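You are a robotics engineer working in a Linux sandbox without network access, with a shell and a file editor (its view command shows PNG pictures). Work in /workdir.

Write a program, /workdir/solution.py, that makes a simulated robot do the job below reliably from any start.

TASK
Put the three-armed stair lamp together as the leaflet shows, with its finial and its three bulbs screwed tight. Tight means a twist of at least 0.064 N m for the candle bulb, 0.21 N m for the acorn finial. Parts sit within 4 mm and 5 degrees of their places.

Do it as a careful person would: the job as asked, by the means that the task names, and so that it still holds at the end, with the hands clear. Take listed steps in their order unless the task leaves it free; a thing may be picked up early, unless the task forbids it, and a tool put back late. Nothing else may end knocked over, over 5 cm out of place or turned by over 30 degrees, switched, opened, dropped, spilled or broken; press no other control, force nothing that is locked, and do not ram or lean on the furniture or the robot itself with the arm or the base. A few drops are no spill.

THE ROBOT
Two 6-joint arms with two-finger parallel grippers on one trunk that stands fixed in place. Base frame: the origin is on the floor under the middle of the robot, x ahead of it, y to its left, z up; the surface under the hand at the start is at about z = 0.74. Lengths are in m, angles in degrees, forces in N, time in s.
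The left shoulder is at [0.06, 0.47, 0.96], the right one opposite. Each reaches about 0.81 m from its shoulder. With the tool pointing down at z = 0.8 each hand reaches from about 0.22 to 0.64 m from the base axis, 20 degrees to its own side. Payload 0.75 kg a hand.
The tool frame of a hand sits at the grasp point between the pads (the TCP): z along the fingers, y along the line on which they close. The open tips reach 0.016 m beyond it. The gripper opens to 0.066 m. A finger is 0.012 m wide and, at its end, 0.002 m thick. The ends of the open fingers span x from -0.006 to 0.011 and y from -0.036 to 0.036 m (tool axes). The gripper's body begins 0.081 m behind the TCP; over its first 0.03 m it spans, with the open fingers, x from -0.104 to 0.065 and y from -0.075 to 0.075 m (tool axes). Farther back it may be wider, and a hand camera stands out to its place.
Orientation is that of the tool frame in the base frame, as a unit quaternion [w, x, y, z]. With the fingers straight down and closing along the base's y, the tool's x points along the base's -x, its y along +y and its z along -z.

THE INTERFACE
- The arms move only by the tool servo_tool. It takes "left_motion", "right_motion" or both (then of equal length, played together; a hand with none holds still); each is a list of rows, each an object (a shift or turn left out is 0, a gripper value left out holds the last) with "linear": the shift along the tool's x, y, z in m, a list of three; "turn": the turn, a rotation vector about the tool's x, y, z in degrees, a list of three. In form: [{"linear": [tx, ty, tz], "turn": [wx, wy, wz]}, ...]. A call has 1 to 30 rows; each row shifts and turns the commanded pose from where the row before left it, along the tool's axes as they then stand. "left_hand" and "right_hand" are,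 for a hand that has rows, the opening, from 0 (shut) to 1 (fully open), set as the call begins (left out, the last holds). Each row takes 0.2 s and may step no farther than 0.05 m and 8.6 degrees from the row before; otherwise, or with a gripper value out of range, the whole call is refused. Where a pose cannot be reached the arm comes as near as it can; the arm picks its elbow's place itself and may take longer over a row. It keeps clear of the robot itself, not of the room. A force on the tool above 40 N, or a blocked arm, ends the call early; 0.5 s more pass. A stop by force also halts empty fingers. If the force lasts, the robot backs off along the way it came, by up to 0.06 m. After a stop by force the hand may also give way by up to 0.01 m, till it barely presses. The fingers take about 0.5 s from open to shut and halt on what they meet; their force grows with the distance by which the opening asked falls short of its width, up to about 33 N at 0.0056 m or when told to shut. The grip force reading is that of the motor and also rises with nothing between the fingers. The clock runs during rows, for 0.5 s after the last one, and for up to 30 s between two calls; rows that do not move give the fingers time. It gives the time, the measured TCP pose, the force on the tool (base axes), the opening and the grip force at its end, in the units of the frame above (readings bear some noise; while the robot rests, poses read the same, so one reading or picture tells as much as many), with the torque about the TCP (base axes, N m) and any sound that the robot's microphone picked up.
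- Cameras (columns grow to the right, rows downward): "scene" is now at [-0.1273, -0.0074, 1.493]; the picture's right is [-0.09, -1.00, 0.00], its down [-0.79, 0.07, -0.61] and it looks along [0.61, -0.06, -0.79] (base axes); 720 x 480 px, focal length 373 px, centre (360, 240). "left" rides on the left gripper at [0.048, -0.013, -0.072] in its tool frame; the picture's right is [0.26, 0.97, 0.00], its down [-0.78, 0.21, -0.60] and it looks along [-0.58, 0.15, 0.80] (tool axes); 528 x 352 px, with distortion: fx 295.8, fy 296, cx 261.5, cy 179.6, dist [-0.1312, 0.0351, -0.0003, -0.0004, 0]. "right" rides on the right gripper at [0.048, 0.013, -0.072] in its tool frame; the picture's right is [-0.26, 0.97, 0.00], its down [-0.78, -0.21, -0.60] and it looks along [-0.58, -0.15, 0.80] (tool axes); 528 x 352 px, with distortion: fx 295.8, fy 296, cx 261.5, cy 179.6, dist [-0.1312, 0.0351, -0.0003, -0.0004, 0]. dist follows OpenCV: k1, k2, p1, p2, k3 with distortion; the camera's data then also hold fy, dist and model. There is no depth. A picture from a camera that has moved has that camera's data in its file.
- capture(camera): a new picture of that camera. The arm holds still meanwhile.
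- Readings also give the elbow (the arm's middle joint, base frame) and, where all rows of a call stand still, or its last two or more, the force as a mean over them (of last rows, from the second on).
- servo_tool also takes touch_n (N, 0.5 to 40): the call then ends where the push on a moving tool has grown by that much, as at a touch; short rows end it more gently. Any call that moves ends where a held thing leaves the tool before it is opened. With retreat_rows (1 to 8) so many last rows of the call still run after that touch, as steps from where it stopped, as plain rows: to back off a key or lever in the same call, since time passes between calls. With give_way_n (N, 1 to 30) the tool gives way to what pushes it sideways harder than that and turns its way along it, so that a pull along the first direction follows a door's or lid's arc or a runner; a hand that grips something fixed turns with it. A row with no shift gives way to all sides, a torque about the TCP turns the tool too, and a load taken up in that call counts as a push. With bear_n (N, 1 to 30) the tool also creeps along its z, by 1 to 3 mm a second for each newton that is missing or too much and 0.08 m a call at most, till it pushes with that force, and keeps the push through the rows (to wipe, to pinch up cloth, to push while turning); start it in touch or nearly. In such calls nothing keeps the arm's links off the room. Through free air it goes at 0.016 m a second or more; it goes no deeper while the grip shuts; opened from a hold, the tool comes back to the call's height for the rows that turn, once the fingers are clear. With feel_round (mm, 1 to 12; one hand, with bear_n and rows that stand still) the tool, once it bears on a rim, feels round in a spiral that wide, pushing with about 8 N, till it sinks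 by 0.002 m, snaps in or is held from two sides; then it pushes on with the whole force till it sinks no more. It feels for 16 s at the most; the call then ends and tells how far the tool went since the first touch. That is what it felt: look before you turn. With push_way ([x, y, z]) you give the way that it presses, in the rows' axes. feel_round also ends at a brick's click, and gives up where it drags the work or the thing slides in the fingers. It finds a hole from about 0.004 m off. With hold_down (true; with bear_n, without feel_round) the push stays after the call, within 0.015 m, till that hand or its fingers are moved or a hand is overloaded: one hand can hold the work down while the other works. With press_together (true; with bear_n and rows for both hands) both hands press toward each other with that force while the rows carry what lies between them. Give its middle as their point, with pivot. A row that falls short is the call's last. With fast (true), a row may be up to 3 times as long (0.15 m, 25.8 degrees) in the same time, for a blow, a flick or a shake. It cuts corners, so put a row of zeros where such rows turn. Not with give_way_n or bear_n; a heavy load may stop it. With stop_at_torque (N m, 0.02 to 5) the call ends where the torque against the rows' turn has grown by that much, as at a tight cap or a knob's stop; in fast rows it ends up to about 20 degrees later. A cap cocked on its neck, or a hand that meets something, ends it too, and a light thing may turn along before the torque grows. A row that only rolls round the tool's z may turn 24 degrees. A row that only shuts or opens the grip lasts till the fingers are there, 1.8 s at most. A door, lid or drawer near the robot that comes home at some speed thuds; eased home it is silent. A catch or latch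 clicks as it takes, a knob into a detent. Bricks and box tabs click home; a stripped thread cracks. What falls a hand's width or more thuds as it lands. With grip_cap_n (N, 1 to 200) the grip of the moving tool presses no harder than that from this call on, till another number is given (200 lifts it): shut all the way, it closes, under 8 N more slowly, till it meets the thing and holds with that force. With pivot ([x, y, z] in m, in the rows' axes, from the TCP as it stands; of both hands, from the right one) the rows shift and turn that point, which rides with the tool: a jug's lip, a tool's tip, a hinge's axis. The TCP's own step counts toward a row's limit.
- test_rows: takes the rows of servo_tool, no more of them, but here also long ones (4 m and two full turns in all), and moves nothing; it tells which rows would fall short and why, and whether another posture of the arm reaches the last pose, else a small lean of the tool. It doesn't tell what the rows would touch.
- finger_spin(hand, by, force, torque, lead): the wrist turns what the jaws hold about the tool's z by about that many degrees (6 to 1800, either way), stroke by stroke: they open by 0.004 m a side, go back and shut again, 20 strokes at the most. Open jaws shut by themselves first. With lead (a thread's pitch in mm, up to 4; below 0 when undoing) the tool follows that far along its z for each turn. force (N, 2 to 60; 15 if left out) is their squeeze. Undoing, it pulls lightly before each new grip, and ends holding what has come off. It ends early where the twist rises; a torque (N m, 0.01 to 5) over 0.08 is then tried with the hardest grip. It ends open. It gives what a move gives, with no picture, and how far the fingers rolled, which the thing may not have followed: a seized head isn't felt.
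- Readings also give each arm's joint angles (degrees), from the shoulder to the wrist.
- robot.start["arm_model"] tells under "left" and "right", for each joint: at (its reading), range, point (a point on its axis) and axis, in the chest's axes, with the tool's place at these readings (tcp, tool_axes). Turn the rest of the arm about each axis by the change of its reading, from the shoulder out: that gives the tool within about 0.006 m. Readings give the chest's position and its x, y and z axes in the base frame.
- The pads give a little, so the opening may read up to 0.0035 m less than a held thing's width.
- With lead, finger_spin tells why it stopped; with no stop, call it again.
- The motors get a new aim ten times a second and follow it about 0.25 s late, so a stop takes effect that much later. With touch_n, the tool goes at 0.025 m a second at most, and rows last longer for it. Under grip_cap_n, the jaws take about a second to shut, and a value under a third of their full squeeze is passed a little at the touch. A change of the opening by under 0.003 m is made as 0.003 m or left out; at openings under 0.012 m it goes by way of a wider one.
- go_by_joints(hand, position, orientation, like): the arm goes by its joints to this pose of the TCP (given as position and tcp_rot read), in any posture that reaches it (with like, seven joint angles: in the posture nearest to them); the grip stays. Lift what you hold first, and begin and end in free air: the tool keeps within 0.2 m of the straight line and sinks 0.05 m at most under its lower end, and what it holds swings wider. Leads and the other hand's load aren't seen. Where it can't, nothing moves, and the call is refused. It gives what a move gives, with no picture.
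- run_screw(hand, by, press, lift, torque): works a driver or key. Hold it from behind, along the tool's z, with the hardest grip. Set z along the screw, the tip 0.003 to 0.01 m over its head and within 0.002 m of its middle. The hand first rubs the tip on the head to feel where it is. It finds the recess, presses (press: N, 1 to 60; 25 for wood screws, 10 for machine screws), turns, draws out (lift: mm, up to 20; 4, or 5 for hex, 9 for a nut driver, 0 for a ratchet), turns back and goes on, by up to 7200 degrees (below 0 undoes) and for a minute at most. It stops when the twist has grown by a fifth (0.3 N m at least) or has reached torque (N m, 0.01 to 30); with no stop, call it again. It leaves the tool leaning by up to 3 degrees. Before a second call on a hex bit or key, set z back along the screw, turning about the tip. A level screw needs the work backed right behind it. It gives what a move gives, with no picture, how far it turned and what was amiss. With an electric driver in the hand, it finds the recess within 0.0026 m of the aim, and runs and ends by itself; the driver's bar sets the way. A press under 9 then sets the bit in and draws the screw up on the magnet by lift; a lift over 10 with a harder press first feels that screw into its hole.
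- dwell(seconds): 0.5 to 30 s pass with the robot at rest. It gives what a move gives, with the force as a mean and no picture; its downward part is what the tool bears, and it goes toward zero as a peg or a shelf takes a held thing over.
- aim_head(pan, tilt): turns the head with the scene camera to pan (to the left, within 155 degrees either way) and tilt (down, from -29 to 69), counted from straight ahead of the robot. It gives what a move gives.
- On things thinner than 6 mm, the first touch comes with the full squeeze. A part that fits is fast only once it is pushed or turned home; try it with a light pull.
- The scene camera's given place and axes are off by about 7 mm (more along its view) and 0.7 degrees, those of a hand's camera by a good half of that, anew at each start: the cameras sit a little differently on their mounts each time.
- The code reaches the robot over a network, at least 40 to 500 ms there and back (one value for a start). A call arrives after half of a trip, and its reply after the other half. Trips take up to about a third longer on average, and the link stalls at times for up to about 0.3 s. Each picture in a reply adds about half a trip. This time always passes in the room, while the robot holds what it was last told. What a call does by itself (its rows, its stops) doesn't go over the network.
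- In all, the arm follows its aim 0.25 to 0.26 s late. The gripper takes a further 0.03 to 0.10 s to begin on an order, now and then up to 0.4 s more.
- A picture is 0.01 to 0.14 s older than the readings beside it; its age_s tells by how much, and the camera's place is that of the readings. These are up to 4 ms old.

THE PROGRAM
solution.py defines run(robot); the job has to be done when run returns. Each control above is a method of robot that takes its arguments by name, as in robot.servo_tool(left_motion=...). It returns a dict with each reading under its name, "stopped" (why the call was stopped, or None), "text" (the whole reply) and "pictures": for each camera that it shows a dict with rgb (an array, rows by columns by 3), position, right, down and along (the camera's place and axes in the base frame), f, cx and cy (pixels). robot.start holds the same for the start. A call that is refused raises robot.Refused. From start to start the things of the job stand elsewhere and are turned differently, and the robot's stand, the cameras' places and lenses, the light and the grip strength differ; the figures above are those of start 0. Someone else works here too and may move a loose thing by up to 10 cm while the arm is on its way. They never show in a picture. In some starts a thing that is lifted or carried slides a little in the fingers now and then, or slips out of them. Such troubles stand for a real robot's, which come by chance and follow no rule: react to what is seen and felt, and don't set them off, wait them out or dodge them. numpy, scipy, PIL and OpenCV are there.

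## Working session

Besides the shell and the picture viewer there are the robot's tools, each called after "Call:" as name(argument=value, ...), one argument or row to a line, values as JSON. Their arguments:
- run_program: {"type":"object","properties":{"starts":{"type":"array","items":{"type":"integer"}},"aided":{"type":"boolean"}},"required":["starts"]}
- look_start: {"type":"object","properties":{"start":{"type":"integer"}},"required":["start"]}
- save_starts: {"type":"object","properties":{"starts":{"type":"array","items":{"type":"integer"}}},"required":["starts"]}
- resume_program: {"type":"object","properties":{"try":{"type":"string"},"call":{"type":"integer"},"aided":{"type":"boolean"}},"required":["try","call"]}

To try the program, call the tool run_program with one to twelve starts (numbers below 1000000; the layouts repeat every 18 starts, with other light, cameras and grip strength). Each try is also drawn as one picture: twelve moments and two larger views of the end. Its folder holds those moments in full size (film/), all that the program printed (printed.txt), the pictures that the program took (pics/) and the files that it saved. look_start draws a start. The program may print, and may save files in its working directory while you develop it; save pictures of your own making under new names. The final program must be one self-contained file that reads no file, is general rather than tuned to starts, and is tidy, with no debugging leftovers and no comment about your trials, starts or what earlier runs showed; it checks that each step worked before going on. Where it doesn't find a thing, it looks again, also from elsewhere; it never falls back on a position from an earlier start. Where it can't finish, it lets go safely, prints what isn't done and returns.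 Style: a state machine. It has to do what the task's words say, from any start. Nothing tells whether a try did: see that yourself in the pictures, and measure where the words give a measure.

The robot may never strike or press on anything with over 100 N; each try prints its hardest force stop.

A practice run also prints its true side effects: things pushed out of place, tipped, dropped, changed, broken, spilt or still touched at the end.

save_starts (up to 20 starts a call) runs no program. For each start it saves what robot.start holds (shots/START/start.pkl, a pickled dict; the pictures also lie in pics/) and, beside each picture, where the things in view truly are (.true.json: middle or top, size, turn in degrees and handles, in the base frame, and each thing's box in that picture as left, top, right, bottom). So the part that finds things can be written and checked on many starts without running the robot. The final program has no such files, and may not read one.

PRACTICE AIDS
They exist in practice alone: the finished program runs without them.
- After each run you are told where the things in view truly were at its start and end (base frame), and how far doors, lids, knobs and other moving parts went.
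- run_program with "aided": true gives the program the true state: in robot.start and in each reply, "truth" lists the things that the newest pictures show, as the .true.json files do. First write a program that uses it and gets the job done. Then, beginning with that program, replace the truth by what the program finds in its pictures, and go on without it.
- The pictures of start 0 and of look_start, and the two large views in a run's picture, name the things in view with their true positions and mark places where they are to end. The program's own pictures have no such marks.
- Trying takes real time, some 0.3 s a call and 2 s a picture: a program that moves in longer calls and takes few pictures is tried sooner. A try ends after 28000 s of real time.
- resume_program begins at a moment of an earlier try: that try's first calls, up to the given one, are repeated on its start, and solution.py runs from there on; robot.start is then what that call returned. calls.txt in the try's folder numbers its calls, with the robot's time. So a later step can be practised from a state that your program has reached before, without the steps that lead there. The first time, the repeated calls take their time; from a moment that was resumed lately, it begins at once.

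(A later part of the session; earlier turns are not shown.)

```bash
cd /workdir && python3 dev/lg.py 027_start92 380 445 | cut -c1-200; python3 dev/lg.py 027_start92 713 803 | cut -c1-200
```

```text
380 STATE choose_job
380 STATE take
380 take arm 7 left pitch 25.0 yaw 180.0 cost 4.68 [-21.95  54.82  77.19  26.94  93.2  133.05]
388 settled [ 0.14  0.04  0.28 -0.46 -0.2   0.02]
389 grip 15.2 15.6
391 in hand [ 6.    0.02  0.    0.27 -3.49 -0.24] sag [ 0.06  1.33  0.54 -0.37 -0.51  0.1 ]
391 STATE set_down
391 put arm on foot [377.11 -19.98 857.61] cost 6.0 [ 58.35  58.22  38.65 -15.51 103.9  147.71]
397   seen [ 3.61 -0.23 47.64] virtual [ 5.35  0.26 49.22] tilt [ 0.2  -0.52 -0.34] F [-0.11 -0.3   0.  ] e 0.1
399   seen [ 1.56 -3.77 31.65] virtual [ 1.41 -3.41 31.62] tilt [-9.26 -8.23 -0.15] F [ 7.08  4.42 -1.6 ] e 1.0
401   hover [ 2.61 -3.26 24.75] virtual [ 2.59 -3.24 24.76] tilt [-9.03 -8.79 -0.05] F [ 4.73  3.21 -0.8 ] e 0.6
402   pressed [ 3.31 -2.77 19.43] virtual [ 3.01 -2.98 17.35] tilt [-8.8  -9.09 -0.14] F [3.53 3.26 3.2 ] e 1.2
403   borne [-0.41  0.59 18.99] virtual [-7.52  7.19 15.56] tilt [-8.87 -9.17 -0.39] F [ 9.47  4.02 -1.  ] e 1.2
404   borne [-2.91  8.38 21.18] virtual [-10.46  10.79  15.03] tilt [-8.07 -9.58  0.35] F [12.21  7.73  7.6 ] e 2.9
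405   borne [-10.44  18.16  22.06] virtual [-4.62  6.74  9.5 ] tilt [0.74 0.18 1.31] F [ 0.5   2.69 12.1 ] e 3.7
408   seen [-7.82 19.72 42.55] virtual [-8.25 20.25 42.26] tilt [ 1.47 -0.96  0.94] F [ 7.29  4.51 -2.1 ] e 1.0
410   seen [ 1.78 -4.03 31.71] virtual [ 1.84 -3.81 31.56] tilt [-7.7  -6.53 -0.22] F [ 7.77  3.98 -2.1 ] e 1.1
413   hover [ 3.23 -2.76 24.6 ] virtual [ 3.22 -2.74 24.6 ] tilt [-7.38 -7.21 -0.3 ] F [ 4.31  2.52 -0.4 ] e 0.6
414   pressed [ 2.13 -3.26 19.86] virtual [ 3.   -2.99 17.34] tilt [-7.25 -7.27 -0.11] F [4.75 3.51 4.8 ] e 1.7
415   borne [ 1.31 -3.08 19.37] virtual [-7.39  7.12 16.  ] tilt [-7.26 -7.29 -0.37] F [ 5.98 -0.54  8.11] e 2.6
416   borne [-6.39 10.85 21.13] virtual [-8.51  7.07 15.51] tilt [-6.43 -7.2   1.48] F [-0.48  0.53  5.3 ] e 1.6
417   borne [-11.21  18.79  22.56] virtual [-7.9   9.13  9.5 ] tilt [0.63 0.11 0.89] F [-7.79 -1.87 11.1 ] e 2.9
420   seen [-10.37  18.17  37.06] virtual [-10.63  18.31  36.97] tilt [0.5  0.04 1.19] F [ 2.56  1.3  -2.3 ] e 0.5
422   seen [ 3.11 -2.54 33.44] virtual [ 2.96 -2.13 33.38] tilt [-9.05 -9.02 -0.48] F [ 5.72  2.87 -2.  ] e 0.8
425   hover [ 1.98 -3.86 23.9 ] virtual [ 1.96 -3.83 23.91] tilt [-9.05 -9.05 -0.29] F [ 1.97  1.72 -1.3 ] e 0.3
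426   pressed [ 3.57 -2.67 19.43] virtual [ 3.02 -2.98 17.35] tilt [-8.64 -9.66 -0.42] F [5.82 2.77 3.  ] e 1.2
427   borne [ 1.49 -2.   19.96] virtual [-7.52  7.16 15.55] tilt [-9.04 -9.14 -0.38] F [ 3.93 -1.86 -2.2 ] e 1.9
428   borne [-3.91  8.38 21.26] virtual [-8.46  8.21 16.02] tilt [-8.21 -8.93  1.19] F [ 0.08 -0.3   4.7 ] e 1.3
429   borne [-10.64  19.52  23.03] virtual [-5.49  6.78  9.63] tilt [ 1.03 -0.02  1.28] F [-4.98  0.91 10.3 ] e 2.8
432   seen [-8.68 19.45 41.19] virtual [-8.98 19.92 40.81] tilt [ 1.1  -0.42  1.37] F [ 0.47  1.58 -2.6 ] e 0.7
434   seen [ 3.71 -3.89 31.28] virtual [ 3.61 -3.87 30.98] tilt [-7.23 -6.92  0.16] F [ 6.38  4.24 -2.1 ] e 0.9
437   hover [ 2.82 -2.55 24.06] virtual [ 2.8  -2.53 24.06] tilt [-7.06 -7.31  0.4 ] F [ 5.18  4.09 -1.3 ] e 0.8
438   pressed [ 2.59 -2.76 19.65] virtual [ 3.   -2.98 17.34] tilt [-6.94 -7.51  0.41] F [3.83 3.15 1.5 ] e 0.7
439   borne [ 1.94 -1.84 19.48] virtual [-7.39  7.12 15.84] tilt [-7.19 -7.54 -0.78] F [ 4.15 -1.38 -3.3 ] e 1.8
440   borne [-6.35 10.05 20.88] virtual [-7.92  8.33 15.6 ] tilt [-6.48 -7.01  1.04] F [0.65 1.38 4.7 ] e 1.4
441   borne [-11.45  19.56  22.78] virtual [-7.84  8.35  9.28] tilt [ 0.95 -0.13  0.39] F [-6.36 -1.13  8.4 ] e 2.1
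444   seen [-11.49  17.59  38.3 ] virtual [-11.74  17.64  38.04] tilt [ 0.47 -0.15  0.47] F [ 0.07 -0.71 -2.3 ] e 0.7
444 TROUBLE the arm does not find its way in
444 STATE recover
445 STATE put_aside
713 find arm 7 0.78 [473.68 526.05 759.07]
713 STATE choose_job
713 STATE take
713 take arm 7 left pitch 20.0 yaw 180.0 cost 12.82 [-13.53  32.8  136.12  -2.32 -42.08  75.98]
721 settled [-0.16  0.03 -0.27 -0.59  0.53 -0.22]
722 grip 15.2 15.6
724 in hand [-6.    0.02 -0.    0.85  3.76  0.12] sag [-0.09  1.37  0.55 -0.53 -0.17  0.41]
724 STATE set_down
724 put arm on foot [388.38 -21.89 857.72] cost 7.96 [ 56.77  54.89  43.9  -12.04  98.19 150.93]
731   seen [-1.43  3.17 44.93] virtual [-1.29  3.83 45.45] tilt [-0.22  0.18  0.35] F [-0.07 -0.6   0.1 ] e 0.2
734   seen [ 2.45 -4.38 32.76] virtual [ 2.39 -4.08 32.66] tilt [-9.32 -8.71 -0.05] F [-3.33 -1.04 -1.7 ] e 0.7
736   hover [ 2.2  -3.55 24.72] virtual [ 2.17 -3.54 24.72] tilt [-9.06 -9.01 -0.05] F [ 5.85  3.67 -1.7 ] e 0.8
737   pressed [ 3.58 -2.54 20.24] virtual [ 3.01 -2.98 17.35] tilt [-8.76 -9.62 -0.05] F [2.73 1.1  3.9 ] e 1.3
738   borne [ 1.82 -1.47 22.26] virtual [-7.48  7.59 16.09] tilt [-8.77 -9.15 -0.22] F [ 8.54 -0.15 -2.59] e 2.3
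739   borne [ 2.95 -0.18 24.26] virtual [-7.98  9.32 17.95] tilt [-8.62 -9.12  0.19] F [ 4.34 -0.79  2.61] e 1.5
740   borne [-5.44 13.46 22.58] virtual [ 0.83 -1.58 12.48] tilt [0.79 0.31 1.63] F [-3.24  1.68  8.59] e 2.4
743   seen [-2.41 13.03 43.43] virtual [-2.37 13.39 43.78] tilt [ 1.16 -0.72  0.39] F [ 8.49  4.74 -1.69] e 1.2
746   seen [ 3.25 -2.61 36.27] virtual [ 2.77 -2.09 36.02] tilt [-7.35 -7.21  0.35] F [-4.49 -2.74 -1.6 ] e 0.8
750   hover [ 2.77 -3.12 23.8 ] virtual [ 2.74 -3.11 23.81] tilt [-7.12 -7.46  0.69] F [ 3.82  2.22 -1.4 ] e 0.5
751   pressed [ 3.04 -3.42 20.58] virtual [ 3.01 -2.99 17.33] tilt [-6.97 -7.77  0.67] F [3.69 2.85 5.2 ] e 1.8
752   borne [ 1.53 -2.45 20.32] virtual [-7.27  7.67 16.45] tilt [-7.02 -7.56 -0.73] F [10.6   1.64 -0.39] e 2.1
753   borne [-1.17  2.64 21.63] virtual [-8.02  8.42 16.04] tilt [-6.56 -7.08  0.32] F [ 2.78 -0.26  6.5 ] e 2.2
754   borne [-5.9  10.21 22.75] virtual [-3.12  1.11  9.84] tilt [0.75 0.27 0.47] F [-6.79 -0.12 10.69] e 2.9
757   seen [-6.18  9.43 36.89] virtual [-6.56  9.93 36.95] tilt [ 0.35  0.72 -0.03] F [-0.41 -0.05 -2.9 ] e 0.9
759   seen [ 2.67 -3.57 34.25] virtual [ 2.4  -3.26 33.99] tilt [-8.81 -9.05  0.01] F [ 7.03  3.5  -1.79] e 0.9
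763   hover [ 2.99 -3.41 23.13] virtual [ 2.96 -3.4  23.14] tilt [-8.48 -9.64  0.04] F [ 3.97  2.5  -1.4 ] e 0.6
764   pressed [ 4.25 -2.41 20.58] virtual [ 3.   -2.99 17.33] tilt [ -8.22 -10.09   0.03] F [ 1.63  1.6  -0.6 ] e 0.4
765   borne [ 1.76 -1.99 20.67] virtual [-7.4   7.69 16.36] tilt [-9.08 -8.98 -0.66] F [ 9.06  0.61 -2.49] e 2.1
766   borne [ 1.64 -0.9  19.57] virtual [-7.87  8.96 16.31] tilt [-8.63 -8.97  0.28] F [ 3.69 -0.29  2.7 ] e 1.1
767   borne [ 1.25  0.22 11.39] virtual [-0.49 -2.3   7.81] tilt [-0.02  0.04 -0.59] F [-3.8 -0.5  0.1] e 0.7
768   pressed [ 1.18  0.19 11.4 ] virtual [-0.01  0.    9.01] tilt [-0.29  0.22 -0.53] F [-6.16 -3.82 -0.71] e 0.8
769   borne [ 1.08  0.51 10.28] virtual [-0.53 -0.68  7.72] tilt [-0.11 -1.59 -0.13] F [6.14 1.51 7.71] e 2.8
770   seen [ 1.41  0.17 10.31] virtual [-0.24 -0.54  7.85] tilt [-0.21 -1.63 -0.15] F [6.14 1.51 7.71] e 2.8
770 STATE let_go
775 released False [-0.13  0.21 13.6 ] 1.66 [([0.389, 0.011, 0.823], -83.0, 2, [0.789, 0.858])]
776 STATE choose_job
776 STATE inspect
788 STATE choose_job
788 STATE fasten
788 take arm 7 right pitch 25.0 yaw 180.0 cost 1.64 [ 52.37  49.18  55.77  23.42  57.54 -54.63]
794 settled [-0.01  0.04 -0.27 -0.21  0.45 -0.58]
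797 pushed [1.41 3.93 2.01] [-1.3 -2.9 10.4] [([0.389, 0.011, 0.823], -83.0, 2, [0.789, 0.858])]
800 STATE choose_job
800 STATE inspect
803 STATE choose_job
803 STATE take
803 take cover 10 left pitch 0.0 yaw 345.0 cost 0.0 [ 14.06  15.   136.24  -2.7   27.87  -2.79]
```

```bash
cd /workdir && rm -f tmp/a.png && python3 dev/ov.py 027_start92 "[842,853,858,863]" 2 1.3; sed -n 1,200p src/e_view.py
```

```text
['842 left', '853 left', '858 left']


# ---------------------------------------------------------------- pictures

# Colours against that of the table: material, share, then mean and spread of log(r/g), log(b/g) and log(g).
PALETTE = [(GREEN, 3.0, (0, 0, -0.1), (0.04, 0.06, 0.4)),
           (BRASS, 1.0, (0.42, -0.85, -0.3), (0.15, 0.35, 0.6)),
           (BRASS, 0.1, (0.15, -0.3, 0.4), (0.08, 0.2, 0.15)),
           (WOOD, 0.5, (0.42, -0.35, -0.2), (0.08, 0.12, 0.4)),
           (WHITE, 1.0, (0.12, 0.1, 0.25), (0.05, 0.08, 0.3)),
           (BROWN, 0.6, (0.78, -0.55, -1.5), (0.17, 0.4, 0.45)),
           (BLACK, 1.0, (0.1, 0.15, -1.3), (0.07, 0.1, 0.45))]


def table_colour(rgb):
    """Median colour of the green table top, or None where too little of it shows."""
    v = cv2.blur(rgb, (5, 5))[::4, ::4].reshape(-1, 3) + 1.0
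    a, b = np.log(v[:, 0] / v[:, 1]), np.log(v[:, 2] / v[:, 1])
    green = (v[:, 1] > 60) & (v[:, 1] < 235) & (a < 0.01) & (a > -0.4) & (b < 0.05) & (b > -0.4) & (a + b < -0.14)
    return np.median(v[green], 0) if green.mean() > 0.02 else None


def material_shares(colour):
    """For each pixel and material, how well the colour speaks for it, from 0 to 1."""
    r, g, b = cv2.split(colour + np.float32(0.03))
    features = np.log(r / g), np.log(b / g), np.log(g)
    share = np.zeros(g.shape + (7,), np.float32)
    for material, weight, mean, spread in PALETTE:
        miss = sum(((f - m) / s) ** 2 for f, m, s in zip(features, mean, spread))
        share[..., material] += weight / float(np.prod(spread)) * np.exp(-0.5 * miss)
    share /= share.sum(2, keepdims=True) + 1e-3
    share[..., STEEL] = 1 - share[..., GREEN] - 0.5 * share[..., BRASS]
    share[..., [BRASS, WOOD]] += 0.4 * share[..., [WOOD, BRASS]]
    share[..., BRASS] += 0.4 * share[..., BROWN]
    return share


class View:
    """One picture with its camera: lens, pose T in the base frame, and what each pixel is made of."""

    def __init__(self, picture, T, table):
        self.rgb = np.ascontiguousarray(picture['rgb'])
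        self.height, self.width = self.rgb.shape[:2]
        self.focal = np.array([picture['f'], picture.get('fy', picture['f'])])
        self.middle = np.array([picture['cx'], picture['cy']]) - 0.5
        self.dist = np.array(picture.get('dist', np.zeros(5)), float)
        self.T = T
        colour = cv2.GaussianBlur(self.rgb.astype(np.float32), (0, 0), 0.7) / np.float32(table)
        r, g, b = cv2.split(colour)
        self.signal = cv2.merge([(r + g + b) / 3, 2.0 * (r - g), 1.2 * (g - b)])
        self.share = material_shares(colour)
        self.robot_depth = np.full((self.height, self.width), 9, np.float32)

    def project(self, points):
        """Pixels of points given in the camera's frame."""
        xy = points[..., :2] / np.maximum(points[..., 2:], 0.005)
        k1, k2, p1, p2, _ = self.dist
        x, y = xy[..., 0], xy[..., 1]
        r2 = np.minimum(x * x + y * y, 2.5)
        bend = 1 + r2 * (k1 + k2 * r2)
        return self.middle + self.focal * np.stack([x * bend + 2 * p1 * x * y + p2 * (r2 + 2 * x * x),
                                                    y * bend + 2 * p2 * x * y + p1 * (r2 + 2 * y * y)], -1)

    def pixels(self, points):
        return self.project(apply(inv(self.T), points))

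    def rays(self, pixels):
        """Directions in the base frame through these pixels."""
        seen = (np.asarray(pixels, float) - self.middle) / self.focal
        xy = seen
        for _ in range(6):
            r2 = np.sum(xy * xy, -1, keepdims=True)
            xy = seen / (1 + r2 * (self.dist[0] + self.dist[1] * r2))
        return unit(np.concatenate([xy, np.ones_like(xy[..., :1])], -1) @ self.T[:3, :3].T)

    def on_level(self, pixels, z):
        """Where the rays through these pixels meet the level plane at height z."""
        rays = self.rays(pixels)
        return self.T[:3, 3] + rays * ((z - self.T[2, 3]) / np.minimum(rays[..., 2:], -1e-3))

    def covered_by(self, points, grow):
        """The pixels of a convex piece given by its corners in the base frame, and its least depth."""
        points = apply(inv(self.T), points)
        points = points[points[:, 2] > 0.004]
        covered = np.zeros((self.height, self.width), np.uint8)
        if len(points) >= 3:
            outline = cv2.convexHull(np.clip(np.rint(self.project(points)), -9999, 9999).astype(np.int32))
            cv2.fillConvexPoly(covered, outline, 1)
            cv2.polylines(covered, [outline], True, 1, 1 + 2 * grow)
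        return covered > 0, np.float32(points[:, 2].min(initial=9))

    def hide_behind(self, points, grow):
        """Notes a convex piece of the robot."""
        covered, depth = self.covered_by(points, grow)
        np.minimum(self.robot_depth, depth, out=self.robot_depth, where=covered)

    def cells(self, pixels):
        return (np.clip(np.rint(pixels[..., 1]), 0, self.height - 1).astype(int),
                np.clip(np.rint(pixels[..., 0]), 0, self.width - 1).astype(int))

    def clear(self, pixels, depth=8.0, margin=2):
        """Whether points at these pixels and depths lie in the picture and not behind the robot."""
        inside = np.all((pixels >= margin) & (pixels < (self.width - margin, self.height - margin)), -1)
        return inside & (self.robot_depth[self.cells(pixels)] > depth)

    def share_at(self, pixels, material):
        return self.share[(*self.cells(pixels), material)]


# ---------------------------------------------------------------- fitting shapes to pictures

class Contour:
    """The edges of a shape that a view should show, and where the picture has them."""

    def __init__(self, view, shape, T, others=(), spacing=3.0):
        self.view, self.shape = view, shape
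        local = inv(view.T) @ T
        eye = inv(local)[:3, 3]
        a = np.sum(shape.face_a * (eye - shape.point), 1)
        b = np.sum(shape.face_b * (eye - shape.point), 1)
        rim = (a * b < 0) & shape.convex
        index = np.flatnonzero(rim | (shape.sharp & (a > 0) & (b > 0)))
        points = apply(local, shape.point[index])
        pixels = view.project(points)
        keep = view.clear(pixels, points[:, 2], 3) & (points[:, 2] > 0.02)
        index, pixels = index[keep], pixels[keep]
        outward = unit(shape.face_a[index] + shape.face_b[index])
        lifted = shape.point[index] + 0.3 * MM * outward
        keep = ~shape.blocks(lifted, eye)
        for other, place in others:
            into = inv(place) @ T
            keep[keep] = ~other.blocks(apply(into, lifted[keep]), apply(into, eye), 2.5 * MM)
        spacing = np.clip(0.2 * view.focal[0] * shape.radius / norm(eye - shape.centre), 1.5, spacing)
        cells = (pixels[keep] // spacing).astype(int) @ [1, 1000]
        chosen = np.flatnonzero(keep)[np.unique(cells, return_index=True)[1]]
        self.index = index[chosen]
        self.point, self.rim, self.material = shape.point[self.index], rim[self.index], shape.material[self.index]
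        self.depth = apply(local, self.point)[:, 2]
        pixels = pixels[chosen]
        run = unit(view.project(apply(local, self.point + 0.1 * MM * shape.tangent[self.index])) - pixels)
        out = view.project(apply(local, self.point + 0.1 * MM * outward[chosen])) - pixels
        self.normal = run[:, ::-1] * [1, -1]
        self.normal *= np.where(np.sum(self.normal * out, 1) < 0, -1, 1)[:, None]
        self.found = pixels
        self.weight = np.zeros(len(pixels))

    def __len__(self):
        return len(self.point)

    def search(self, T, reach):
        """Looks across each edge, up to reach pixels either way, for the likeliest change of colour."""
        view = self.view
        pixels = view.pixels(apply(T, self.point))
        offsets = np.arange(-int(np.ceil(reach)) - 2, int(np.ceil(reach)) + 3)
        line = pixels[:, None] + offsets[:, None] * self.normal[:, None]
        signal = cv2.remap(view.signal, line.astype(np.float32), None, cv2.INTER_LINEAR, None, cv2.BORDER_REPLICATE)
        change = np.linalg.norm(signal[:, 2:] - signal[:, :-2], axis=2)
        before, here, after = change[:, :-2], change[:, 1:-1], change[:, 2:]
        peak = (here >= before) & (here > after)
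        at = offsets[2:-2] + 0.5 * (after - before) / np.maximum(2 * here - before - after, 1e-6) * peak
        contrast = here / (0.25 + signal[:, 2:-2, 0])
        own = view.share_at(line, self.material[:, None])
        inner, outer = np.maximum(own[:, :-4], own[:, 1:-3]), own[:, 4:]
        likely = np.where(self.rim[:, None], (0.15 + 0.85 * inner) * (1 - 0.5 * outer),
                          0.1 + 0.5 * np.minimum(inner, outer))
        quality = peak * likely * contrast ** 2 / (contrast ** 2 + 0.1 ** 2)
        quality *= view.clear(line[:, 2:-2], self.depth[:, None])
        best = np.argmax(quality * np.exp(-0.5 * (at / (0.7 * reach)) ** 2), 1)
        rows = np.arange(len(self))
        self.found = pixels + (at[rows, best] * peak[rows, best])[:, None] * self.normal
        self.weight = quality[rows, best]

    def misses(self, T):
        return np.sum((self.view.pixels(apply(T, self.point)) - self.found) * self.normal, 1)

    def flow(self, T):
        """How each edge's pixel moves as the shape takes a small step in its own frame: (n, 2, 6)."""
        here = self.view.pixels(apply(T, self.point))
        by_shift = np.stack([self.view.pixels(apply(T, self.point + 1e-5 * e)) - here for e in np.eye(3)], 2) / 1e-5
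        return np.concatenate([np.cross(self.point[:, None], by_shift), by_shift], 2)

    def slopes(self, T):
        return np.einsum('ni,nik->nk', self.normal, self.flow(T))

    def doubt(self, T, spread):
        """How many pixels the edges may be off, for a pose of this covariance."""
        slopes = self.slopes(T)
        return float(np.sqrt(np.percentile(np.sum(slopes @ spread * slopes, 1), 85)))

    def support(self, T):
        """Share of the expected edges that the picture bears out, from 0 to 1."""
        allowed = np.hypot(1.2, self.shape.roughness * self.view.focal[0] / np.median(self.depth))
        self.search(T, min(2 * allowed, 8))
        met = np.minimum(self.weight / np.where(self.rim, 0.4, 0.3), 1) * np.exp(-0.5 * (self.misses(T) / allowed) ** 2)
        worth = np.where(self.rim, 1.0, 0.4)
        return float(met @ worth / worth.sum())

    def outline_score(self, T, steps_tried, width):
        """For each small step of the pose: how much more of the shape's colour lies inside its rim than outside."""
        rim = np.flatnonzero(self.rim & (self.material != STEEL))
```

View /workdir/tmp/a.png

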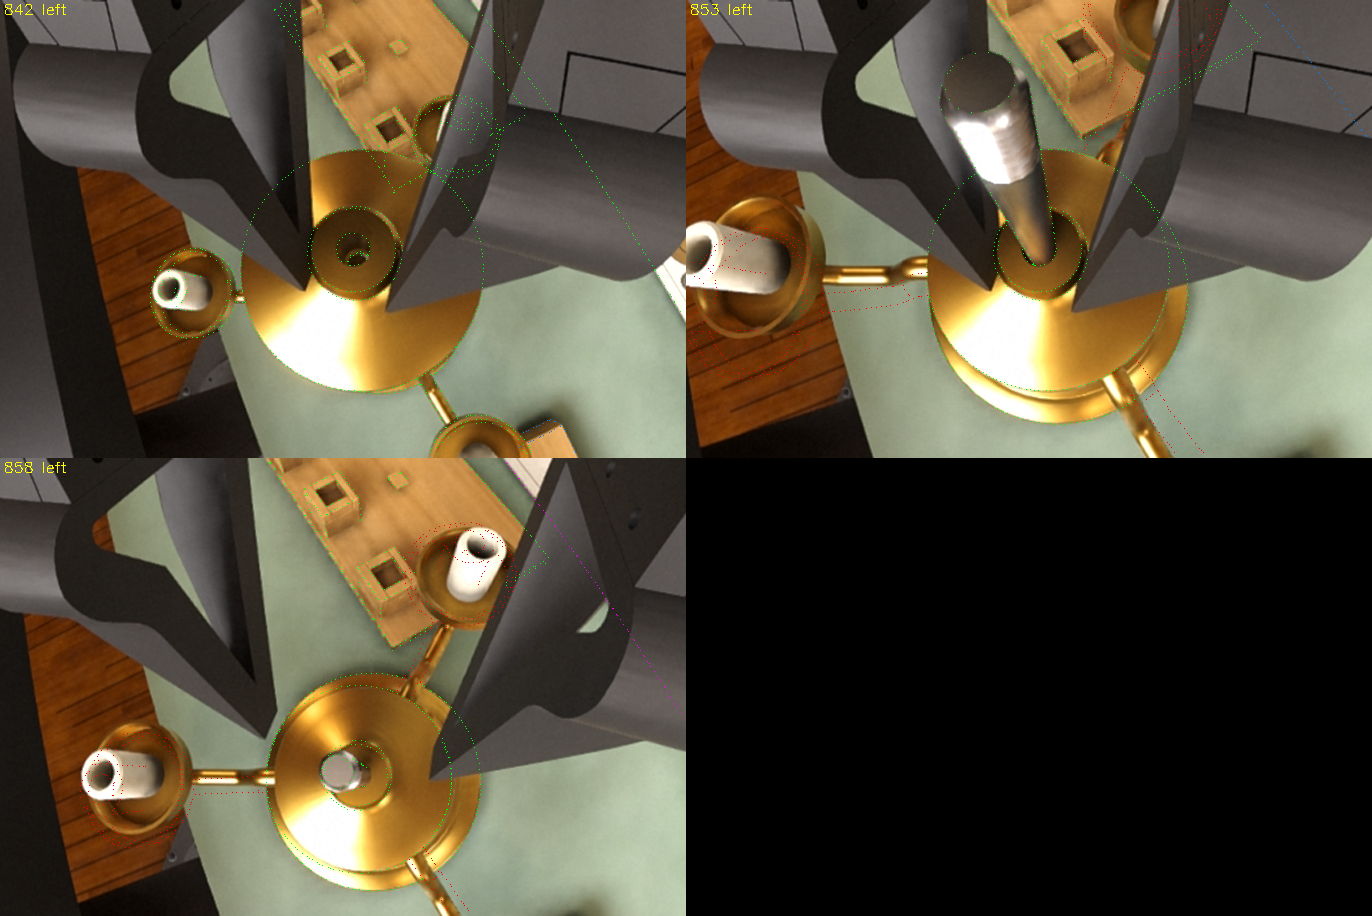

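```bash
cd /workdir && sed -n 200,305p src/e_view.py; python3 dev/lg.py 027_start98 300 330 -c | cut -c1-220 | tail -45
```

```text
        rim = np.flatnonzero(self.rim & (self.material != STEEL))
        rim = rim[::1 + len(rim) // 120]
        pixels = self.view.pixels(apply(T, self.point[rim])) + np.einsum('nik,sk->sni', self.flow(T)[rim], steps_tried)
        inside, outside = (self.view.share_at(pixels + way * self.normal[rim], self.material[rim])
                           for way in (-width, width))
        return np.sum((inside * (1 - 0.7 * outside)) * self.view.clear(pixels, self.depth[rim]), 1) / max(len(rim), 1)


class Fit:
    """The pose near a guess at which a shape's edges best meet those of a picture.

    The guess has the covariance spread, in the shape's frame. The picture alone says: rows @ step = values.
    """

    LEAST_EDGES = 12

    def __init__(self, view, shape, guess, spread, others, is_round=False, begin=None):
        self.view, self.shape, self.guess, self.is_round = view, shape, guess, is_round
        self.step = np.zeros(6) if begin is None else begin
        self.support, self.edges, self.surprise = 0.0, 0, 0.0
        firmness = np.linalg.inv(spread + 1e-12 * np.eye(6))
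        reach = None
        for _ in range(3):
            self.contour = Contour(view, shape, self.T, others)
            if len(self.contour) < self.LEAST_EDGES:
                return
            reach = reach or np.clip(2.5 * self.contour.doubt(self.T, spread), 3, 8)
            before = view.pixels(apply(self.T, self.contour.point))
            for _ in range(3):
                self.contour.search(self.T, reach)
                for _ in range(2):
                    H, g = self.normal_equations(max(0.7, reach / 4))
                    self.step = self.step - np.linalg.solve(H + firmness, g + firmness @ self.step)
                reach = max(2.5, 0.7 * reach)
            if np.abs(view.pixels(apply(self.T, self.contour.point)) - before).max() < 1.5:
                break
        self.support, self.edges = self.contour.support(self.T), len(self.contour)
        self.surprise = float(self.step @ firmness @ self.step)
        H, g = self.normal_equations(0.7)
        strength, axes = np.linalg.eigh(H)
        useful = strength > 1.0
        self.rows = np.sqrt(strength[useful])[:, None] * axes.T[useful]
        self.values = self.rows @ self.step - axes.T[useful] @ g / np.sqrt(strength[useful])

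    @property
    def T(self):
        return self.guess @ twist(self.step)

    def normal_equations(self, scale):
        misses, slopes = self.contour.misses(self.T), self.contour.slopes(self.T)
        if self.is_round:
            slopes[:, 2] = 0
        weight = self.contour.weight / (1 + (misses / scale) ** 2) / scale ** 2
        return slopes.T @ (slopes * weight[:, None]), slopes.T @ (weight * misses)

    def noise(self):
        """Covariance of the values: pixel noise, and the part of the error that no number of edges takes away."""
        seen = apply(self.T, self.contour.point)
        middle = seen.mean(0)
        size = np.sqrt(2 * np.mean(np.sum((seen - middle) ** 2, 1)))
        distance = norm(middle - self.view.T[:3, 3])
        blur = self.shape.roughness + 0.25 * distance / self.view.focal[0]
        frame = along(middle - self.view.T[:3, 3], middle)
        spread = self.rows @ adjoint(inv(self.T) @ frame) * (blur * np.array([1.5 / size, 1.5 / size, 0.7 / size,
                                                                              1, 1, distance / size]))
        return np.eye(len(self.rows)) + spread @ spread.T


def pocket_turn(view, T):
    """By what angle the pockets of a foot at pose T seem turned, and how far that outdoes all other angles."""
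    across, outward = np.linspace(-7, 7, 6), np.linspace(14, 27.5, 6)
    border = ([(12.7, y, 1, 0) for y in across] + [(x, 8 * way, 0, -way) for x in outward for way in (1, -1)]
              + [(x, 4.8 * way, 0, -way) for x in (30.5, 33, 35.5) for way in (1, -1)])
    x, y, dx, dy = np.transpose(border)
    turns = np.arange(-60, 60) * DEG
    frames = T @ rz(turns)[:, None] @ np.array(SLOTS)
    sides = [view.pixels(apply(frames, np.c_[x + k * dx, y + k * dy, HUB_TOP + 0 * x] * MM)) for k in (1.5, -1.5)]
    inside, outside = (view.signal[(*view.cells(pixels), 0)] for pixels in sides)
    darker = (outside - inside) / (outside + inside + 0.1)
    seen = view.clear(sides[0], norm(T[:3, 3] - view.T[:3, 3]))
    score = np.sum(seen * np.minimum(np.maximum(darker, -0.4 * darker), 0.2), (1, 2)) / (seen.sum((1, 2)) + 20)
    best = np.argmax(score)
    return turns[best], score[best] - score[np.abs(wrap(3 * (turns - turns[best]))) > 36 * DEG].max()


def best_fit(view, shape, guess, spread, others, is_round, rng):
    """A Fit that, where the guess is vague, first tries many poses by colour."""
    contour = Contour(view, shape, guess, others)
    if len(contour) < Fit.LEAST_EDGES:
        return None
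    doubt = contour.doubt(guess, spread)
    beginnings = [np.zeros(6)]
    if doubt > 2.5:
        root = np.linalg.cholesky(spread + 1e-12 * np.eye(6))
        flow = contour.flow(guess)[::1 + len(contour) // 20]
        draws = 1.2 * rng.standard_normal((int(min(4000, 100 * doubt)), 6))
        score = contour.outline_score(guess, draws @ root.T, np.clip(doubt / 3, 2, 4)) - 0.004 * np.sum(draws ** 2, 1)
        for _ in range(3):
            best = draws[np.argmax(score)]
            score[np.linalg.norm(flow @ root @ (draws - best).T, axis=1).mean(0) < 5] = -1
            for size in (min(0.5, 4 / doubt), min(0.3, 2 / doubt)):
                near = np.vstack([best, best + size * rng.standard_normal((200, 6))])
                best = near[np.argmax(contour.outline_score(guess, near @ root.T, 2) - 0.004 * np.sum(near ** 2, 1))]
            beginnings.append(root @ best)
    fits = [Fit(view, shape, guess, spread, others, is_round, begin) for begin in beginnings]
    return max(fits, key=lambda fit: fit.support * min(1, fit.edges / len(contour) + 0.2) - 0.004 * fit.surprise)
304 settled [ 0.27 -0.07  0.07  0.14  0.31 -0.97]
305 > servo_tool left rows7 {'left_hand': 0.0, 'grip_cap_n': 200} t483 p[287.7 313.2 773.3] F[0.7 1.4 4.8] M[-0.05 -0.06  0.03] w24.2 g23 
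305 grip 24.2 25.0
306 > servo_tool left rows6 {} t484 p[286.1 313.2 812.1] F[ 0.3  0.6 -3.9] M[ 0.   -0.02 -0.03] w24.2 g23 
307 > capture left
307 in hand [ 0.02  0.04  0.01  0.23  0.17 -0.68] sag [ 0.05  0.93  0.31  0.15  0.06 -0.14]
307 STATE set_down
307 put cover on foot [319.23 108.76 827.37] cost 0.3 [53.62 36.75 75.29 -0.36 84.36 -2.35]
308 > go_by_joints left rows0 {} t486 p[285.9 314.4 869.8] F[ 0.   0.8 -3.2] M[-0.02 -0.04  0.01] w24.2 g23 
309 > go_by_joints left rows0 {} t487 p[321.1 260.3 926. ] F[-3.3  0.9 -1.3] M[ 0.   -0.04  0.08] w24.2 g23 
310 > go_by_joints left rows0 {} t489 p[336.  210.1 987.5] F[-2.9  3.2 -3. ] M[-0.04 -0.01  0.02] w24.2 g23 
311 > go_by_joints left rows0 {} t490 p[325.3 108.  983.7] F[-2.3  4.2 -3. ] M[-0.02  0.    0.04] w24.2 g23 
312 > capture left
312   seen [ -0.99  -1.63 123.3 ] virtual [ -1.72  -1.36 123.  ] tilt [-0.11  0.17 -0.07] F [-3.08  3.67 -3.  ] e 0.8
313 > servo_tool left rows3 {} t492 p[327. 109. 973.] F[ 0.8 -1.2 -0.6] M[0.02 0.01 0.02] w24.2 g23 
314 > capture left
314   seen [  0.47  -0.2  112.02] virtual [ -0.28   0.14 112.31] tilt [-0.07  0.29 -0.28] F [ 1.02 -1.02 -0.6 ] e 0.2
315 > servo_tool left rows3 {} t494 p[327.3 109.2 969.5] F[ 0.3  0.6 -0.4] M[0.   0.03 0.02] w24.2 g23 
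316 > servo_tool left rows3 {} t495 p[327.1 108.8 966.6] F[-0.3 -0.3 -1.1] M[ 0.01 -0.02 -0.04] w24.2 g23 
317 > servo_tool left rows3 {} t496 p[327.3 108.9 963.5] F[ 0.4 -1.1  0.3] M[ 0.04  0.04 -0.03] w24.2 g23 
317   hover [  0.07   0.21 102.84] virtual [  0.03   0.16 102.84] tilt [-0.09  0.46 -0.07] F [ 0.61 -1.    0.3 ] e 0.2
318 > servo_tool left rows5 {} t498 p[327.5 108.2 957.8] F[ 1.4 -1.3  0. ] M[ 0.03 -0.01 -0.04] w22.8 g23 
318   pressed [ 0.45 -0.53 97.15] virtual [-0.04 -0.04 96.71] tilt [-0.05  0.36 -0.1 ] F [ 1.63 -1.    0.  ] e 0.2
319 > capture left
319   seen [-0.32  0.18 97.55] virtual [-1.4  1.  97.1] tilt [-5.37  8.81 -0.07] F [ 1.63 -1.    0.  ] e 0.2
320 > servo_tool left rows5 {} t500 p[327.3 108.  952.3] F[-1.4  2.3  0.9] M[0.04 0.04 0.03] w22.8 g23 
320   pressed [-1.2   0.42 92.05] virtual [-0.04 -0.04 90.57] tilt [-5.62  9.24 -0.02] F [-1.83  1.98  0.9 ] e 0.4
321 > servo_tool left rows5 {} t502 p[327.7 108.4 951.2] F[-2.8  1.6 11.9] M[0.12 0.09 0.02] w22.8 g23 
321   pressed [-0.91  0.93 90.94] virtual [-0.04 -0.04 85.05] tilt [-5.56  9.26 -0.01] F [-3.06  1.01 11.9 ] e 3.0
322 > servo_tool REFUSED row 1 steps farther than a row can; nothing moved
322 TROUBLE servo_tool was refused: row 1 steps farther than a row can; nothing moved
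322 STATE recover
323 > dwell right rows0 {'seconds': 0.5} t503 p[ 320.  -449.  1059.3] F[0.1 0.8 0.3] M[ 0.03 -0.01 -0.02] w65.8 g0 
323 STATE put_aside
324 > servo_tool left rows8 {} t505 p[328.3 107.  971.6] F[-0.8  1.  -3.1] M[-0.07 -0.08  0.02] w22.8 g23 
325 > servo_tool left rows6 {} t507 p[329.6 107.1 991.6] F[-0.7 -0.7 -2.9] M[0.01 0.   0.04] w22.8 g23 
325 STATE set_down
325 put cover on foot [319.24 108.72 827.38] cost 0.6 [52.19 28.69 88.35  3.47 68.26 39.71]
326 > go_by_joints left rows0 {} t509 p[323.8 110.3 983.5] F[ 2.7 -2.8  0. ] M[ 0.02  0.02 -0.07] w22.8 g23 
327 > capture left
327   seen [  0.48  -0.73 124.26] virtual [  0.19  -0.75 124.1 ] tilt [ 0.06 -0.01 -0.48] F [ 3.2  -2.21  0.  ] e 0.5
328 > servo_tool left rows3 {} t510 p[323.5 110.5 970.2] F[ 0.9 -0.3  0.9] M[ 0.04  0.08 -0.01] w22.8 g23 
329 > capture left
329   seen [  0.24  -0.67 110.65] virtual [ -0.08  -0.77 110.89] tilt [ 0.04 -0.09  0.11] F [ 0.94 -0.12  0.9 ] e 0.2
330 > servo_tool left rows3 {} t512 p[323.2 110.9 966.8] F[ 0.  -1.1  0.3] M[ 0.02  0.04 -0.03] w22.8 g23 
```

```bash
cd /workdir && python3 dev/lg.py 027_start90 815 925 | cut -c1-200
```

```text
815 start [ 0.31  0.   -1.08] [-0.06 -0.54  1.58] [ 44.89  40.62  61.5   -3.41  77.44 142.82]
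816 grip 24.7 27.0
817 stop the left hand was stopped: stopped in row 30 (left hand): the torque grew by the amount asked; the commanded pose is now the measured one 243.41 -0.01
819 stop the left hand was stopped: stopped in row 3 (left hand): the torque grew by the amount asked; the commanded pose is now the measured one 2.11 -0.16
819 stroke 3.07 True True -0.16 [-1.6  1.9 -0.1] [([0.446, 0.101, 0.881], 169.0, 0, [0.844, 0.918])]
822 STATE choose_job
822 STATE take
822 take shade 6 right pitch -45.0 yaw 345.0 cost 0.69 [ -1.11  51.04  69.4   10.75 103.1    8.15]
835 settled [ 0.05 -0.39 -0.77 -0.35  0.05 -0.83]
836 grip 58.1 58.0
838 in hand [-0.04 -0.32 -0.58 -0.59  0.21 -0.17] sag [-0.09  1.33  0.19 -0.12 -0.19 -0.29]
838 STATE set_down
838 put shade on arm [271.3  162.6  827.77] cost 1.01 [  76.48   44.12   66.02  -33.09   31.79 -138.07]
845   seen [  3.26   0.75 112.81] virtual [  2.86   2.5  111.87] tilt [-0.23  0.09  0.04] F [0.23 0.45 1.1 ] e 0.4
848   seen [ 0.56 -1.81 22.22] virtual [-0.27  0.27 21.46] tilt [-0.06 -0.29  0.14] F [-0.66 -1.01  0.6 ] e 0.7
852   hover [ 0.46  0.16 10.11] virtual [ 0.49  0.13 10.11] tilt [-0.09 -0.44 -0.16] F [ 0.06 -1.06  0.5 ] e 0.4
853   pressed [-0.47 -2.23  6.64] virtual [0.06 0.   3.69] tilt [0.1  0.06 0.08] F [-1.86  1.19  1.71] e 0.6
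854   seen [-0.14 -2.48  7.39] virtual [-0.31  1.72  3.7 ] tilt [-0.37 -1.23  0.03] F [-1.86  1.19  1.71] e 0.6
855   borne [-1.01  0.9   5.98] virtual [-1.1   1.61  1.27] tilt [ 0.58 -0.14  0.19] F [-0.94  3.01  2.71] e 1.0
856   seen [-0.71 -0.44  6.93] virtual [-1.23  1.96  1.47] tilt [ 0.5  -0.52  0.05] F [-0.94  3.01  2.71] e 1.0
859   seen [ 0.99 -2.55 24.24] virtual [ 0.27 -0.67 23.44] tilt [ 0.83 -0.36 -0.27] F [ 0.63 -1.12 -3.1 ] e 1.2
863   seen [ 0.1  -1.96 20.33] virtual [-0.46  0.11 19.43] tilt [ 0.26  0.32 -0.11] F [-2.88  3.14 -0.79] e 0.6
867   hover [ 0.57 -0.84 10.3 ] virtual [ 0.58 -0.87 10.3 ] tilt [0.21 0.73 0.01] F [ 0.79 -0.62  0.3 ] e 0.2
868   pressed [ 1.27 -2.65  6.18] virtual [ 0.5 -0.8  3.7] tilt [0.36 1.21 0.19] F [0.33 0.25 3.1 ] e 1.1
869   seen [ 1.25 -4.65  7.07] virtual [ 0.01 -0.99  3.78] tilt [ 0.67  1.22 -0.01] F [0.33 0.25 3.1 ] e 1.1
870   borne [-0.39  0.61  5.52] virtual [-1.16  1.64  0.96] tilt [0.37 0.15 0.41] F [ 0.43 -0.6   3.3 ] e 1.2
871   seen [-0.17 -0.96  6.46] virtual [-1.73  2.27  0.88] tilt [ 0.76 -0.17  0.44] F [ 0.43 -0.6   3.3 ] e 1.2
874   seen [-0.39 -2.6  22.77] virtual [-1.   -0.66 21.74] tilt [ 1.27 -0.35  0.54] F [ 0.46 -0.86 -2.8 ] e 1.1
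880   seen [ 0.95 -2.65 20.43] virtual [ 0.11 -0.36 19.26] tilt [0.46 0.71 0.01] F [-3.45  3.71 -0.59] e 0.7
884   hover [ 1.08  1.25 10.25] virtual [ 1.09  1.23 10.25] tilt [0.35 1.07 0.09] F [0.53 0.34 1.7 ] e 0.6
885   pressed [0.85 0.3  5.66] virtual [0.45 0.86 3.7 ] tilt [0.29 1.27 0.13] F [0.07 0.57 2.3 ] e 0.9
886   seen [ 1.51 -1.67  6.77] virtual [0.34 0.75 3.69] tilt [0.47 1.53 0.1 ] F [0.08 0.57 2.3 ] e 0.9
887   borne [-0.53  1.38  5.62] virtual [-1.16  1.6   0.68] tilt [-0.05  0.    0.24] F [0.63 1.27 5.2 ] e 2.0
888   seen [-0.03 -0.36  6.53] virtual [-1.41  2.14  0.89] tilt [-0.09 -0.25  0.26] F [0.63 1.27 5.2 ] e 2.0
891   seen [ 0.62 -1.8  21.7 ] virtual [ 0.05  0.26 20.65] tilt [0.33 1.2  0.18] F [ 0.24 -0.82 -3.2 ] e 1.2
897   seen [ 0.8  -2.33 21.96] virtual [ 0.02 -0.33 21.42] tilt [ 0.73 -0.02 -0.17] F [-3.81  3.24 -1.29] e 0.9
901   hover [ 0.87  0.62 10.05] virtual [ 0.88  0.6  10.05] tilt [0.47 0.59 0.2 ] F [-0.01  0.64  0.3 ] e 0.2
902   pressed [ 1.29 -0.38  6.04] virtual [0.34 0.25 3.7 ] tilt [0.26 0.82 0.31] F [-0.4   0.95  1.  ] e 0.3
903   seen [ 1.39 -1.12  6.69] virtual [0.03 1.7  3.65] tilt [ 0.39 -0.09  0.38] F [-0.4   0.95  1.  ] e 0.3
904   borne [0.08 1.48 5.25] virtual [-1.22  1.61  0.59] tilt [-0.14  0.07  0.55] F [-0.27  1.1   3.8 ] e 1.4
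905   seen [-0.1  -0.45  6.02] virtual [-1.82  1.65  0.45] tilt [0.3  0.04 0.52] F [-0.27  1.1   3.8 ] e 1.4
908   seen [ 0.39 -0.28 19.98] virtual [-0.38  1.74 18.93] tilt [0.34 0.04 0.56] F [ 0.35 -1.16 -3.2 ] e 1.2
908 TROUBLE the shade does not find its way in
908 STATE recover
909 STATE put_aside
910 STATE set_down
910 put shade on arm [269.69 162.15 828.01] cost 1.39 [  76.11   43.42   68.28  -34.21   27.73 -135.86]
910 TROUBLE no free way for the right hand
910 STATE recover
911 STATE put_aside
912 STATE set_down
912 put shade on None [ 449.95 -445.46  740.02] cost 0.93 [ 11.48  51.25  70.23 -14.48 102.48 -18.98]
912 TROUBLE no free way for the right hand
912 STATE recover
913 STATE put_aside
915 STATE set_down
915 put shade on None [ 449.95 -445.46  740.02] cost 1.11 [-8.49 47.13 78.68 25.36 94.29 26.08]
923   seen [ 0.58 -3.25 39.09] virtual [ 1.04 -4.34 38.13] tilt [-0.06 -0.2  -0.27] F [ 4.1 -1.2 -3.5] e 0.6
925   seen [-0.24  0.69 14.69] virtual [ 0.48 -0.27 14.1 ] tilt [ 0.06 -0.08 -0.1 ] F [ 0.9 -1.3 -0.1] e 0.5
```

```bash
cd /workdir && python3 dev/lg.py 027_start90 845 872 -f | cut -c1-170 | grep -vE "holder|leaflet|column|cover|finial"; rm -f tmp/a.png; python3 dev/ov.py 027_start90 "[848,854,856,869]" 2 1.3
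```

```text
845   fit foot#3 s0.75 n52 [ 0.1 -0.   0.   0.3  1.   0. ] sig [0.2 0.2 0.2 1.3 1.2 1.2]
845   fit arm#8 s0.72 n108 [ 0.2  0.5  0.7  0.   1.7 -0.9] sig [0.2 0.2 0.2 0.4 0.4 0.7]
845   fit bulb#11 s0.97 n47 [-0.  -0.1  0.  -1.8 -0.2  0.6] sig [0.4 0.4 0.5 0.6 0.5 0.7]
845   fit bulb#12 s0.85 n41 [-0.2 -0.   0.   0.1  0.7  0.1] sig [0.5 0.5 0.5 0.7 0.7 0.8]
845   fit shade#6 s0.69 n376 [ 1.2 -0.1 -0.  -0.   0.6  0.1] sig [ 1.3  1.2 20.1  0.7  0.7  0.7]
845   fit arm#9 s0.70 n94 [-0.1 -0.2  0.2 -0.7 -0.4 -0.1] sig [0.2 0.2 0.2 0.3 0.3 0.6]
845   seen [  3.26   0.75 112.81] virtual [  2.86   2.5  111.87] tilt [-0.23  0.09  0.04] F [0.23 0.45 1.1 ] e 0.4
848   fit foot#3 s0.72 n61 [ 0.  -0.   0.1  0.5  0.8  0.1] sig [0.2 0.2 0.2 0.8 0.8 1. ]
848   fit bulb#11 s0.46 n74 [ 0.1 -0.2  0.  -1.   0.5  0.5] sig [0.4 0.4 0.5 0.5 0.4 0.7]
848   fit arm#8 s0.92 n104 [ 0.7  0.1  0.2 -0.5  1.6 -1.4] sig [0.2 0.2 0.2 0.3 0.3 0.6]
848   fit shade#6 s0.68 n364 [-1.1 -0.   0.  -0.1 -0.6  0.4] sig [ 1.   0.9 20.1  0.5  0.6  0.6]
848   fit arm#9 s0.64 n40 [-0.   0.1 -0.2 -0.1  0.   0.1] sig [0.2 0.2 0.2 0.3 0.3 0.5]
848   seen [ 0.56 -1.81 22.22] virtual [-0.27  0.27 21.46] tilt [-0.06 -0.29  0.14] F [-0.66 -1.01  0.6 ] e 0.7
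852   hover [ 0.46  0.16 10.11] virtual [ 0.49  0.13 10.11] tilt [-0.09 -0.44 -0.16] F [ 0.06 -1.06  0.5 ] e 0.4
853   pressed [-0.47 -2.23  6.64] virtual [0.06 0.   3.69] tilt [0.1  0.06 0.08] F [-1.86  1.19  1.71] e 0.6
854   fit foot#3 s0.73 n65 [-0.  -0.   0.1  0.5  0.3 -0.1] sig [0.1 0.1 0.1 0.6 0.6 0.7]
854   fit bulb#11 s0.64 n79 [-0.3 -0.2  0.  -1.2  0.3  1.2] sig [0.4 0.4 0.5 0.4 0.4 0.6]
854   fit arm#8 s0.93 n56 [ 0.7  0.1  0.4 -0.2  1.1 -0.9] sig [0.2 0.2 0.2 0.3 0.3 0.5]
854   fit shade#6 s0.65 n362 [-1.2  1.5  0.  -0.9 -1.   0.9] sig [ 1.8  1.5 20.1  0.8  0.9  0.6]
854   fit arm#9 s0.47 n43 [ 0.1 -0.1  0.1  0.  -0.3  0.1] sig [0.2 0.2 0.2 0.3 0.2 0.5]
854   seen [-0.14 -2.48  7.39] virtual [-0.31  1.72  3.7 ] tilt [-0.37 -1.23  0.03] F [-1.86  1.19  1.71] e 0.6
855   borne [-1.01  0.9   5.98] virtual [-1.1   1.61  1.27] tilt [ 0.58 -0.14  0.19] F [-0.94  3.01  2.71] e 1.0
856   fit foot#3 s0.73 n62 [-0.  -0.   0.   0.3  0.1 -0.1] sig [0.1 0.1 0.1 0.6 0.5 0.7]
856   fit bulb#11 s0.64 n79 [-0.1  0.1  0.  -0.9  0.1  0.8] sig [0.3 0.3 0.5 0.3 0.3 0.6]
856   fit arm#8 s0.91 n75 [ 0.6  0.   0.4 -0.1  0.9 -0.7] sig [0.2 0.2 0.1 0.3 0.3 0.5]
856   fit shade#6 s0.63 n365 [-0.4  0.3 -0.  -0.4 -0.6  0.8] sig [ 2.   1.6 20.1  0.8  1.   0.6]
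856   fit arm#9 s0.55 n34 [ 0.   0.  -0.  -0.2 -0.2  0. ] sig [0.2 0.2 0.2 0.3 0.2 0.4]
856   seen [-0.71 -0.44  6.93] virtual [-1.23  1.96  1.47] tilt [ 0.5  -0.52  0.05] F [-0.94  3.01  2.71] e 1.0
859   fit foot#3 s0.76 n62 [ 0.  -0.   0.   0.1  1.   0.1] sig [0.1 0.1 0.1 0.5 0.5 0.6]
859   fit bulb#11 s0.47 n69 [-0.3  0.   0.  -0.5  0.1  0.3] sig [0.3 0.3 0.7 1.1 1.1 0.5]
859   fit arm#8 s0.86 n115 [ 0.4 -0.3  0.4 -0.3  1.2 -0.5] sig [0.2 0.2 0.1 0.3 0.3 0.5]
859   fit shade#6 s0.66 n366 [-0.2 -0.1  0.  -0.2 -0.4  0.7] sig [ 2.   1.6 20.1  0.8  1.   0.6]
859   fit arm#9 s0.57 n73 [ 0.2 -0.   0.2 -0.3 -0.5  0.2] sig [0.2 0.2 0.5 1.  1.  0.5]
859   seen [ 0.99 -2.55 24.24] virtual [ 0.27 -0.67 23.44] tilt [ 0.83 -0.36 -0.27] F [ 0.63 -1.12 -3.1 ] e 1.2
863   fit foot#3 s0.79 n55 [ 0.1 -0.   0.   0.5  1.1  0.5] sig [0.2 0.2 0.2 0.9 0.9 1.1]
863   fit bulb#11 s0.50 n70 [-0.3  0.1 -0.  -0.1  0.3  0.5] sig [0.3 0.3 0.6 0.6 0.5 0.6]
863   fit arm#8 s0.88 n104 [ 0.3 -0.1  0.3 -0.3  1.  -0.7] sig [0.2 0.2 0.2 0.3 0.3 0.6]
863   fit shade#6 s0.68 n361 [ 0.4 -0.7  0.   0.1 -0.2  0.8] sig [ 1.1  1.  20.1  0.6  0.7  0.5]
863   fit arm#9 s0.40 n62 [ 0.1 -0.1 -0.   0.2 -0.3  0.1] sig [0.2 0.2 0.4 0.3 0.3 0.5]
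863   seen [ 0.1  -1.96 20.33] virtual [-0.46  0.11 19.43] tilt [ 0.26  0.32 -0.11] F [-2.88  3.14 -0.79] e 0.6
867   hover [ 0.57 -0.84 10.3 ] virtual [ 0.58 -0.87 10.3 ] tilt [0.21 0.73 0.01] F [ 0.79 -0.62  0.3 ] e 0.2
868   pressed [ 1.27 -2.65  6.18] virtual [ 0.5 -0.8  3.7] tilt [0.36 1.21 0.19] F [0.33 0.25 3.1 ] e 1.1
869   fit foot#3 s0.80 n63 [ 0.  -0.   0.   0.3  0.4  0.1] sig [0.1 0.1 0.1 0.5 0.5 0.7]
869   fit bulb#11 s0.63 n81 [-0.1 -0.1  0.  -0.4  0.4  0.5] sig [0.3 0.3 0.6 0.4 0.3 0.6]
869   fit arm#8 s0.96 n39 [ 0.6  0.2  0.1 -0.3  0.4 -0.7] sig [0.2 0.2 0.1 0.3 0.3 0.5]
869   fit shade#6 s0.65 n353 [-0.2 -0.4 -0.   0.1 -0.4  0.5] sig [ 1.9  1.6 20.1  0.8  0.9  0.5]
869   fit arm#9 s0.62 n95 [ 0.  -0.1  0.4 -0.3 -0.1  0.2] sig [0.2 0.2 0.4 0.3 0.3 0.4]
869   seen [ 1.25 -4.65  7.07] virtual [ 0.01 -0.99  3.78] tilt [ 0.67  1.22 -0.01] F [0.33 0.25 3.1 ] e 1.1
870   borne [-0.39  0.61  5.52] virtual [-1.16  1.64  0.96] tilt [0.37 0.15 0.41] F [ 0.43 -0.6   3.3 ] e 1.2
871   fit foot#3 s0.79 n61 [ 0.  -0.   0.   0.5  0.6  0.1] sig [0.1 0.1 0.1 0.4 0.4 0.6]
871   fit bulb#11 s0.66 n81 [-0.1 -0.  -0.  -0.1  0.5  0.5] sig [0.3 0.3 0.6 0.3 0.3 0.5]
871   fit arm#8 s0.92 n44 [ 0.5  0.1  0.2 -0.1  0.6 -0.4] sig [0.2 0.2 0.1 0.3 0.3 0.4]
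871   fit shade#6 s0.63 n354 [-0.8 -0.4 -0.  -0.2 -0.8  0.8] sig [ 2.   1.6 20.1  0.8  1.   0.5]
871   fit arm#9 s0.54 n36 [-0.1 -0.  -0.1 -0.1  0.1  0. ] sig [0.2 0.2 0.3 0.3 0.3 0.4]
871   seen [-0.17 -0.96  6.46] virtual [-1.73  2.27  0.88] tilt [ 0.76 -0.17  0.44] F [ 0.43 -0.6   3.3 ] e 1.2
['848 right', '854 right', '856 right', '869 right']
```

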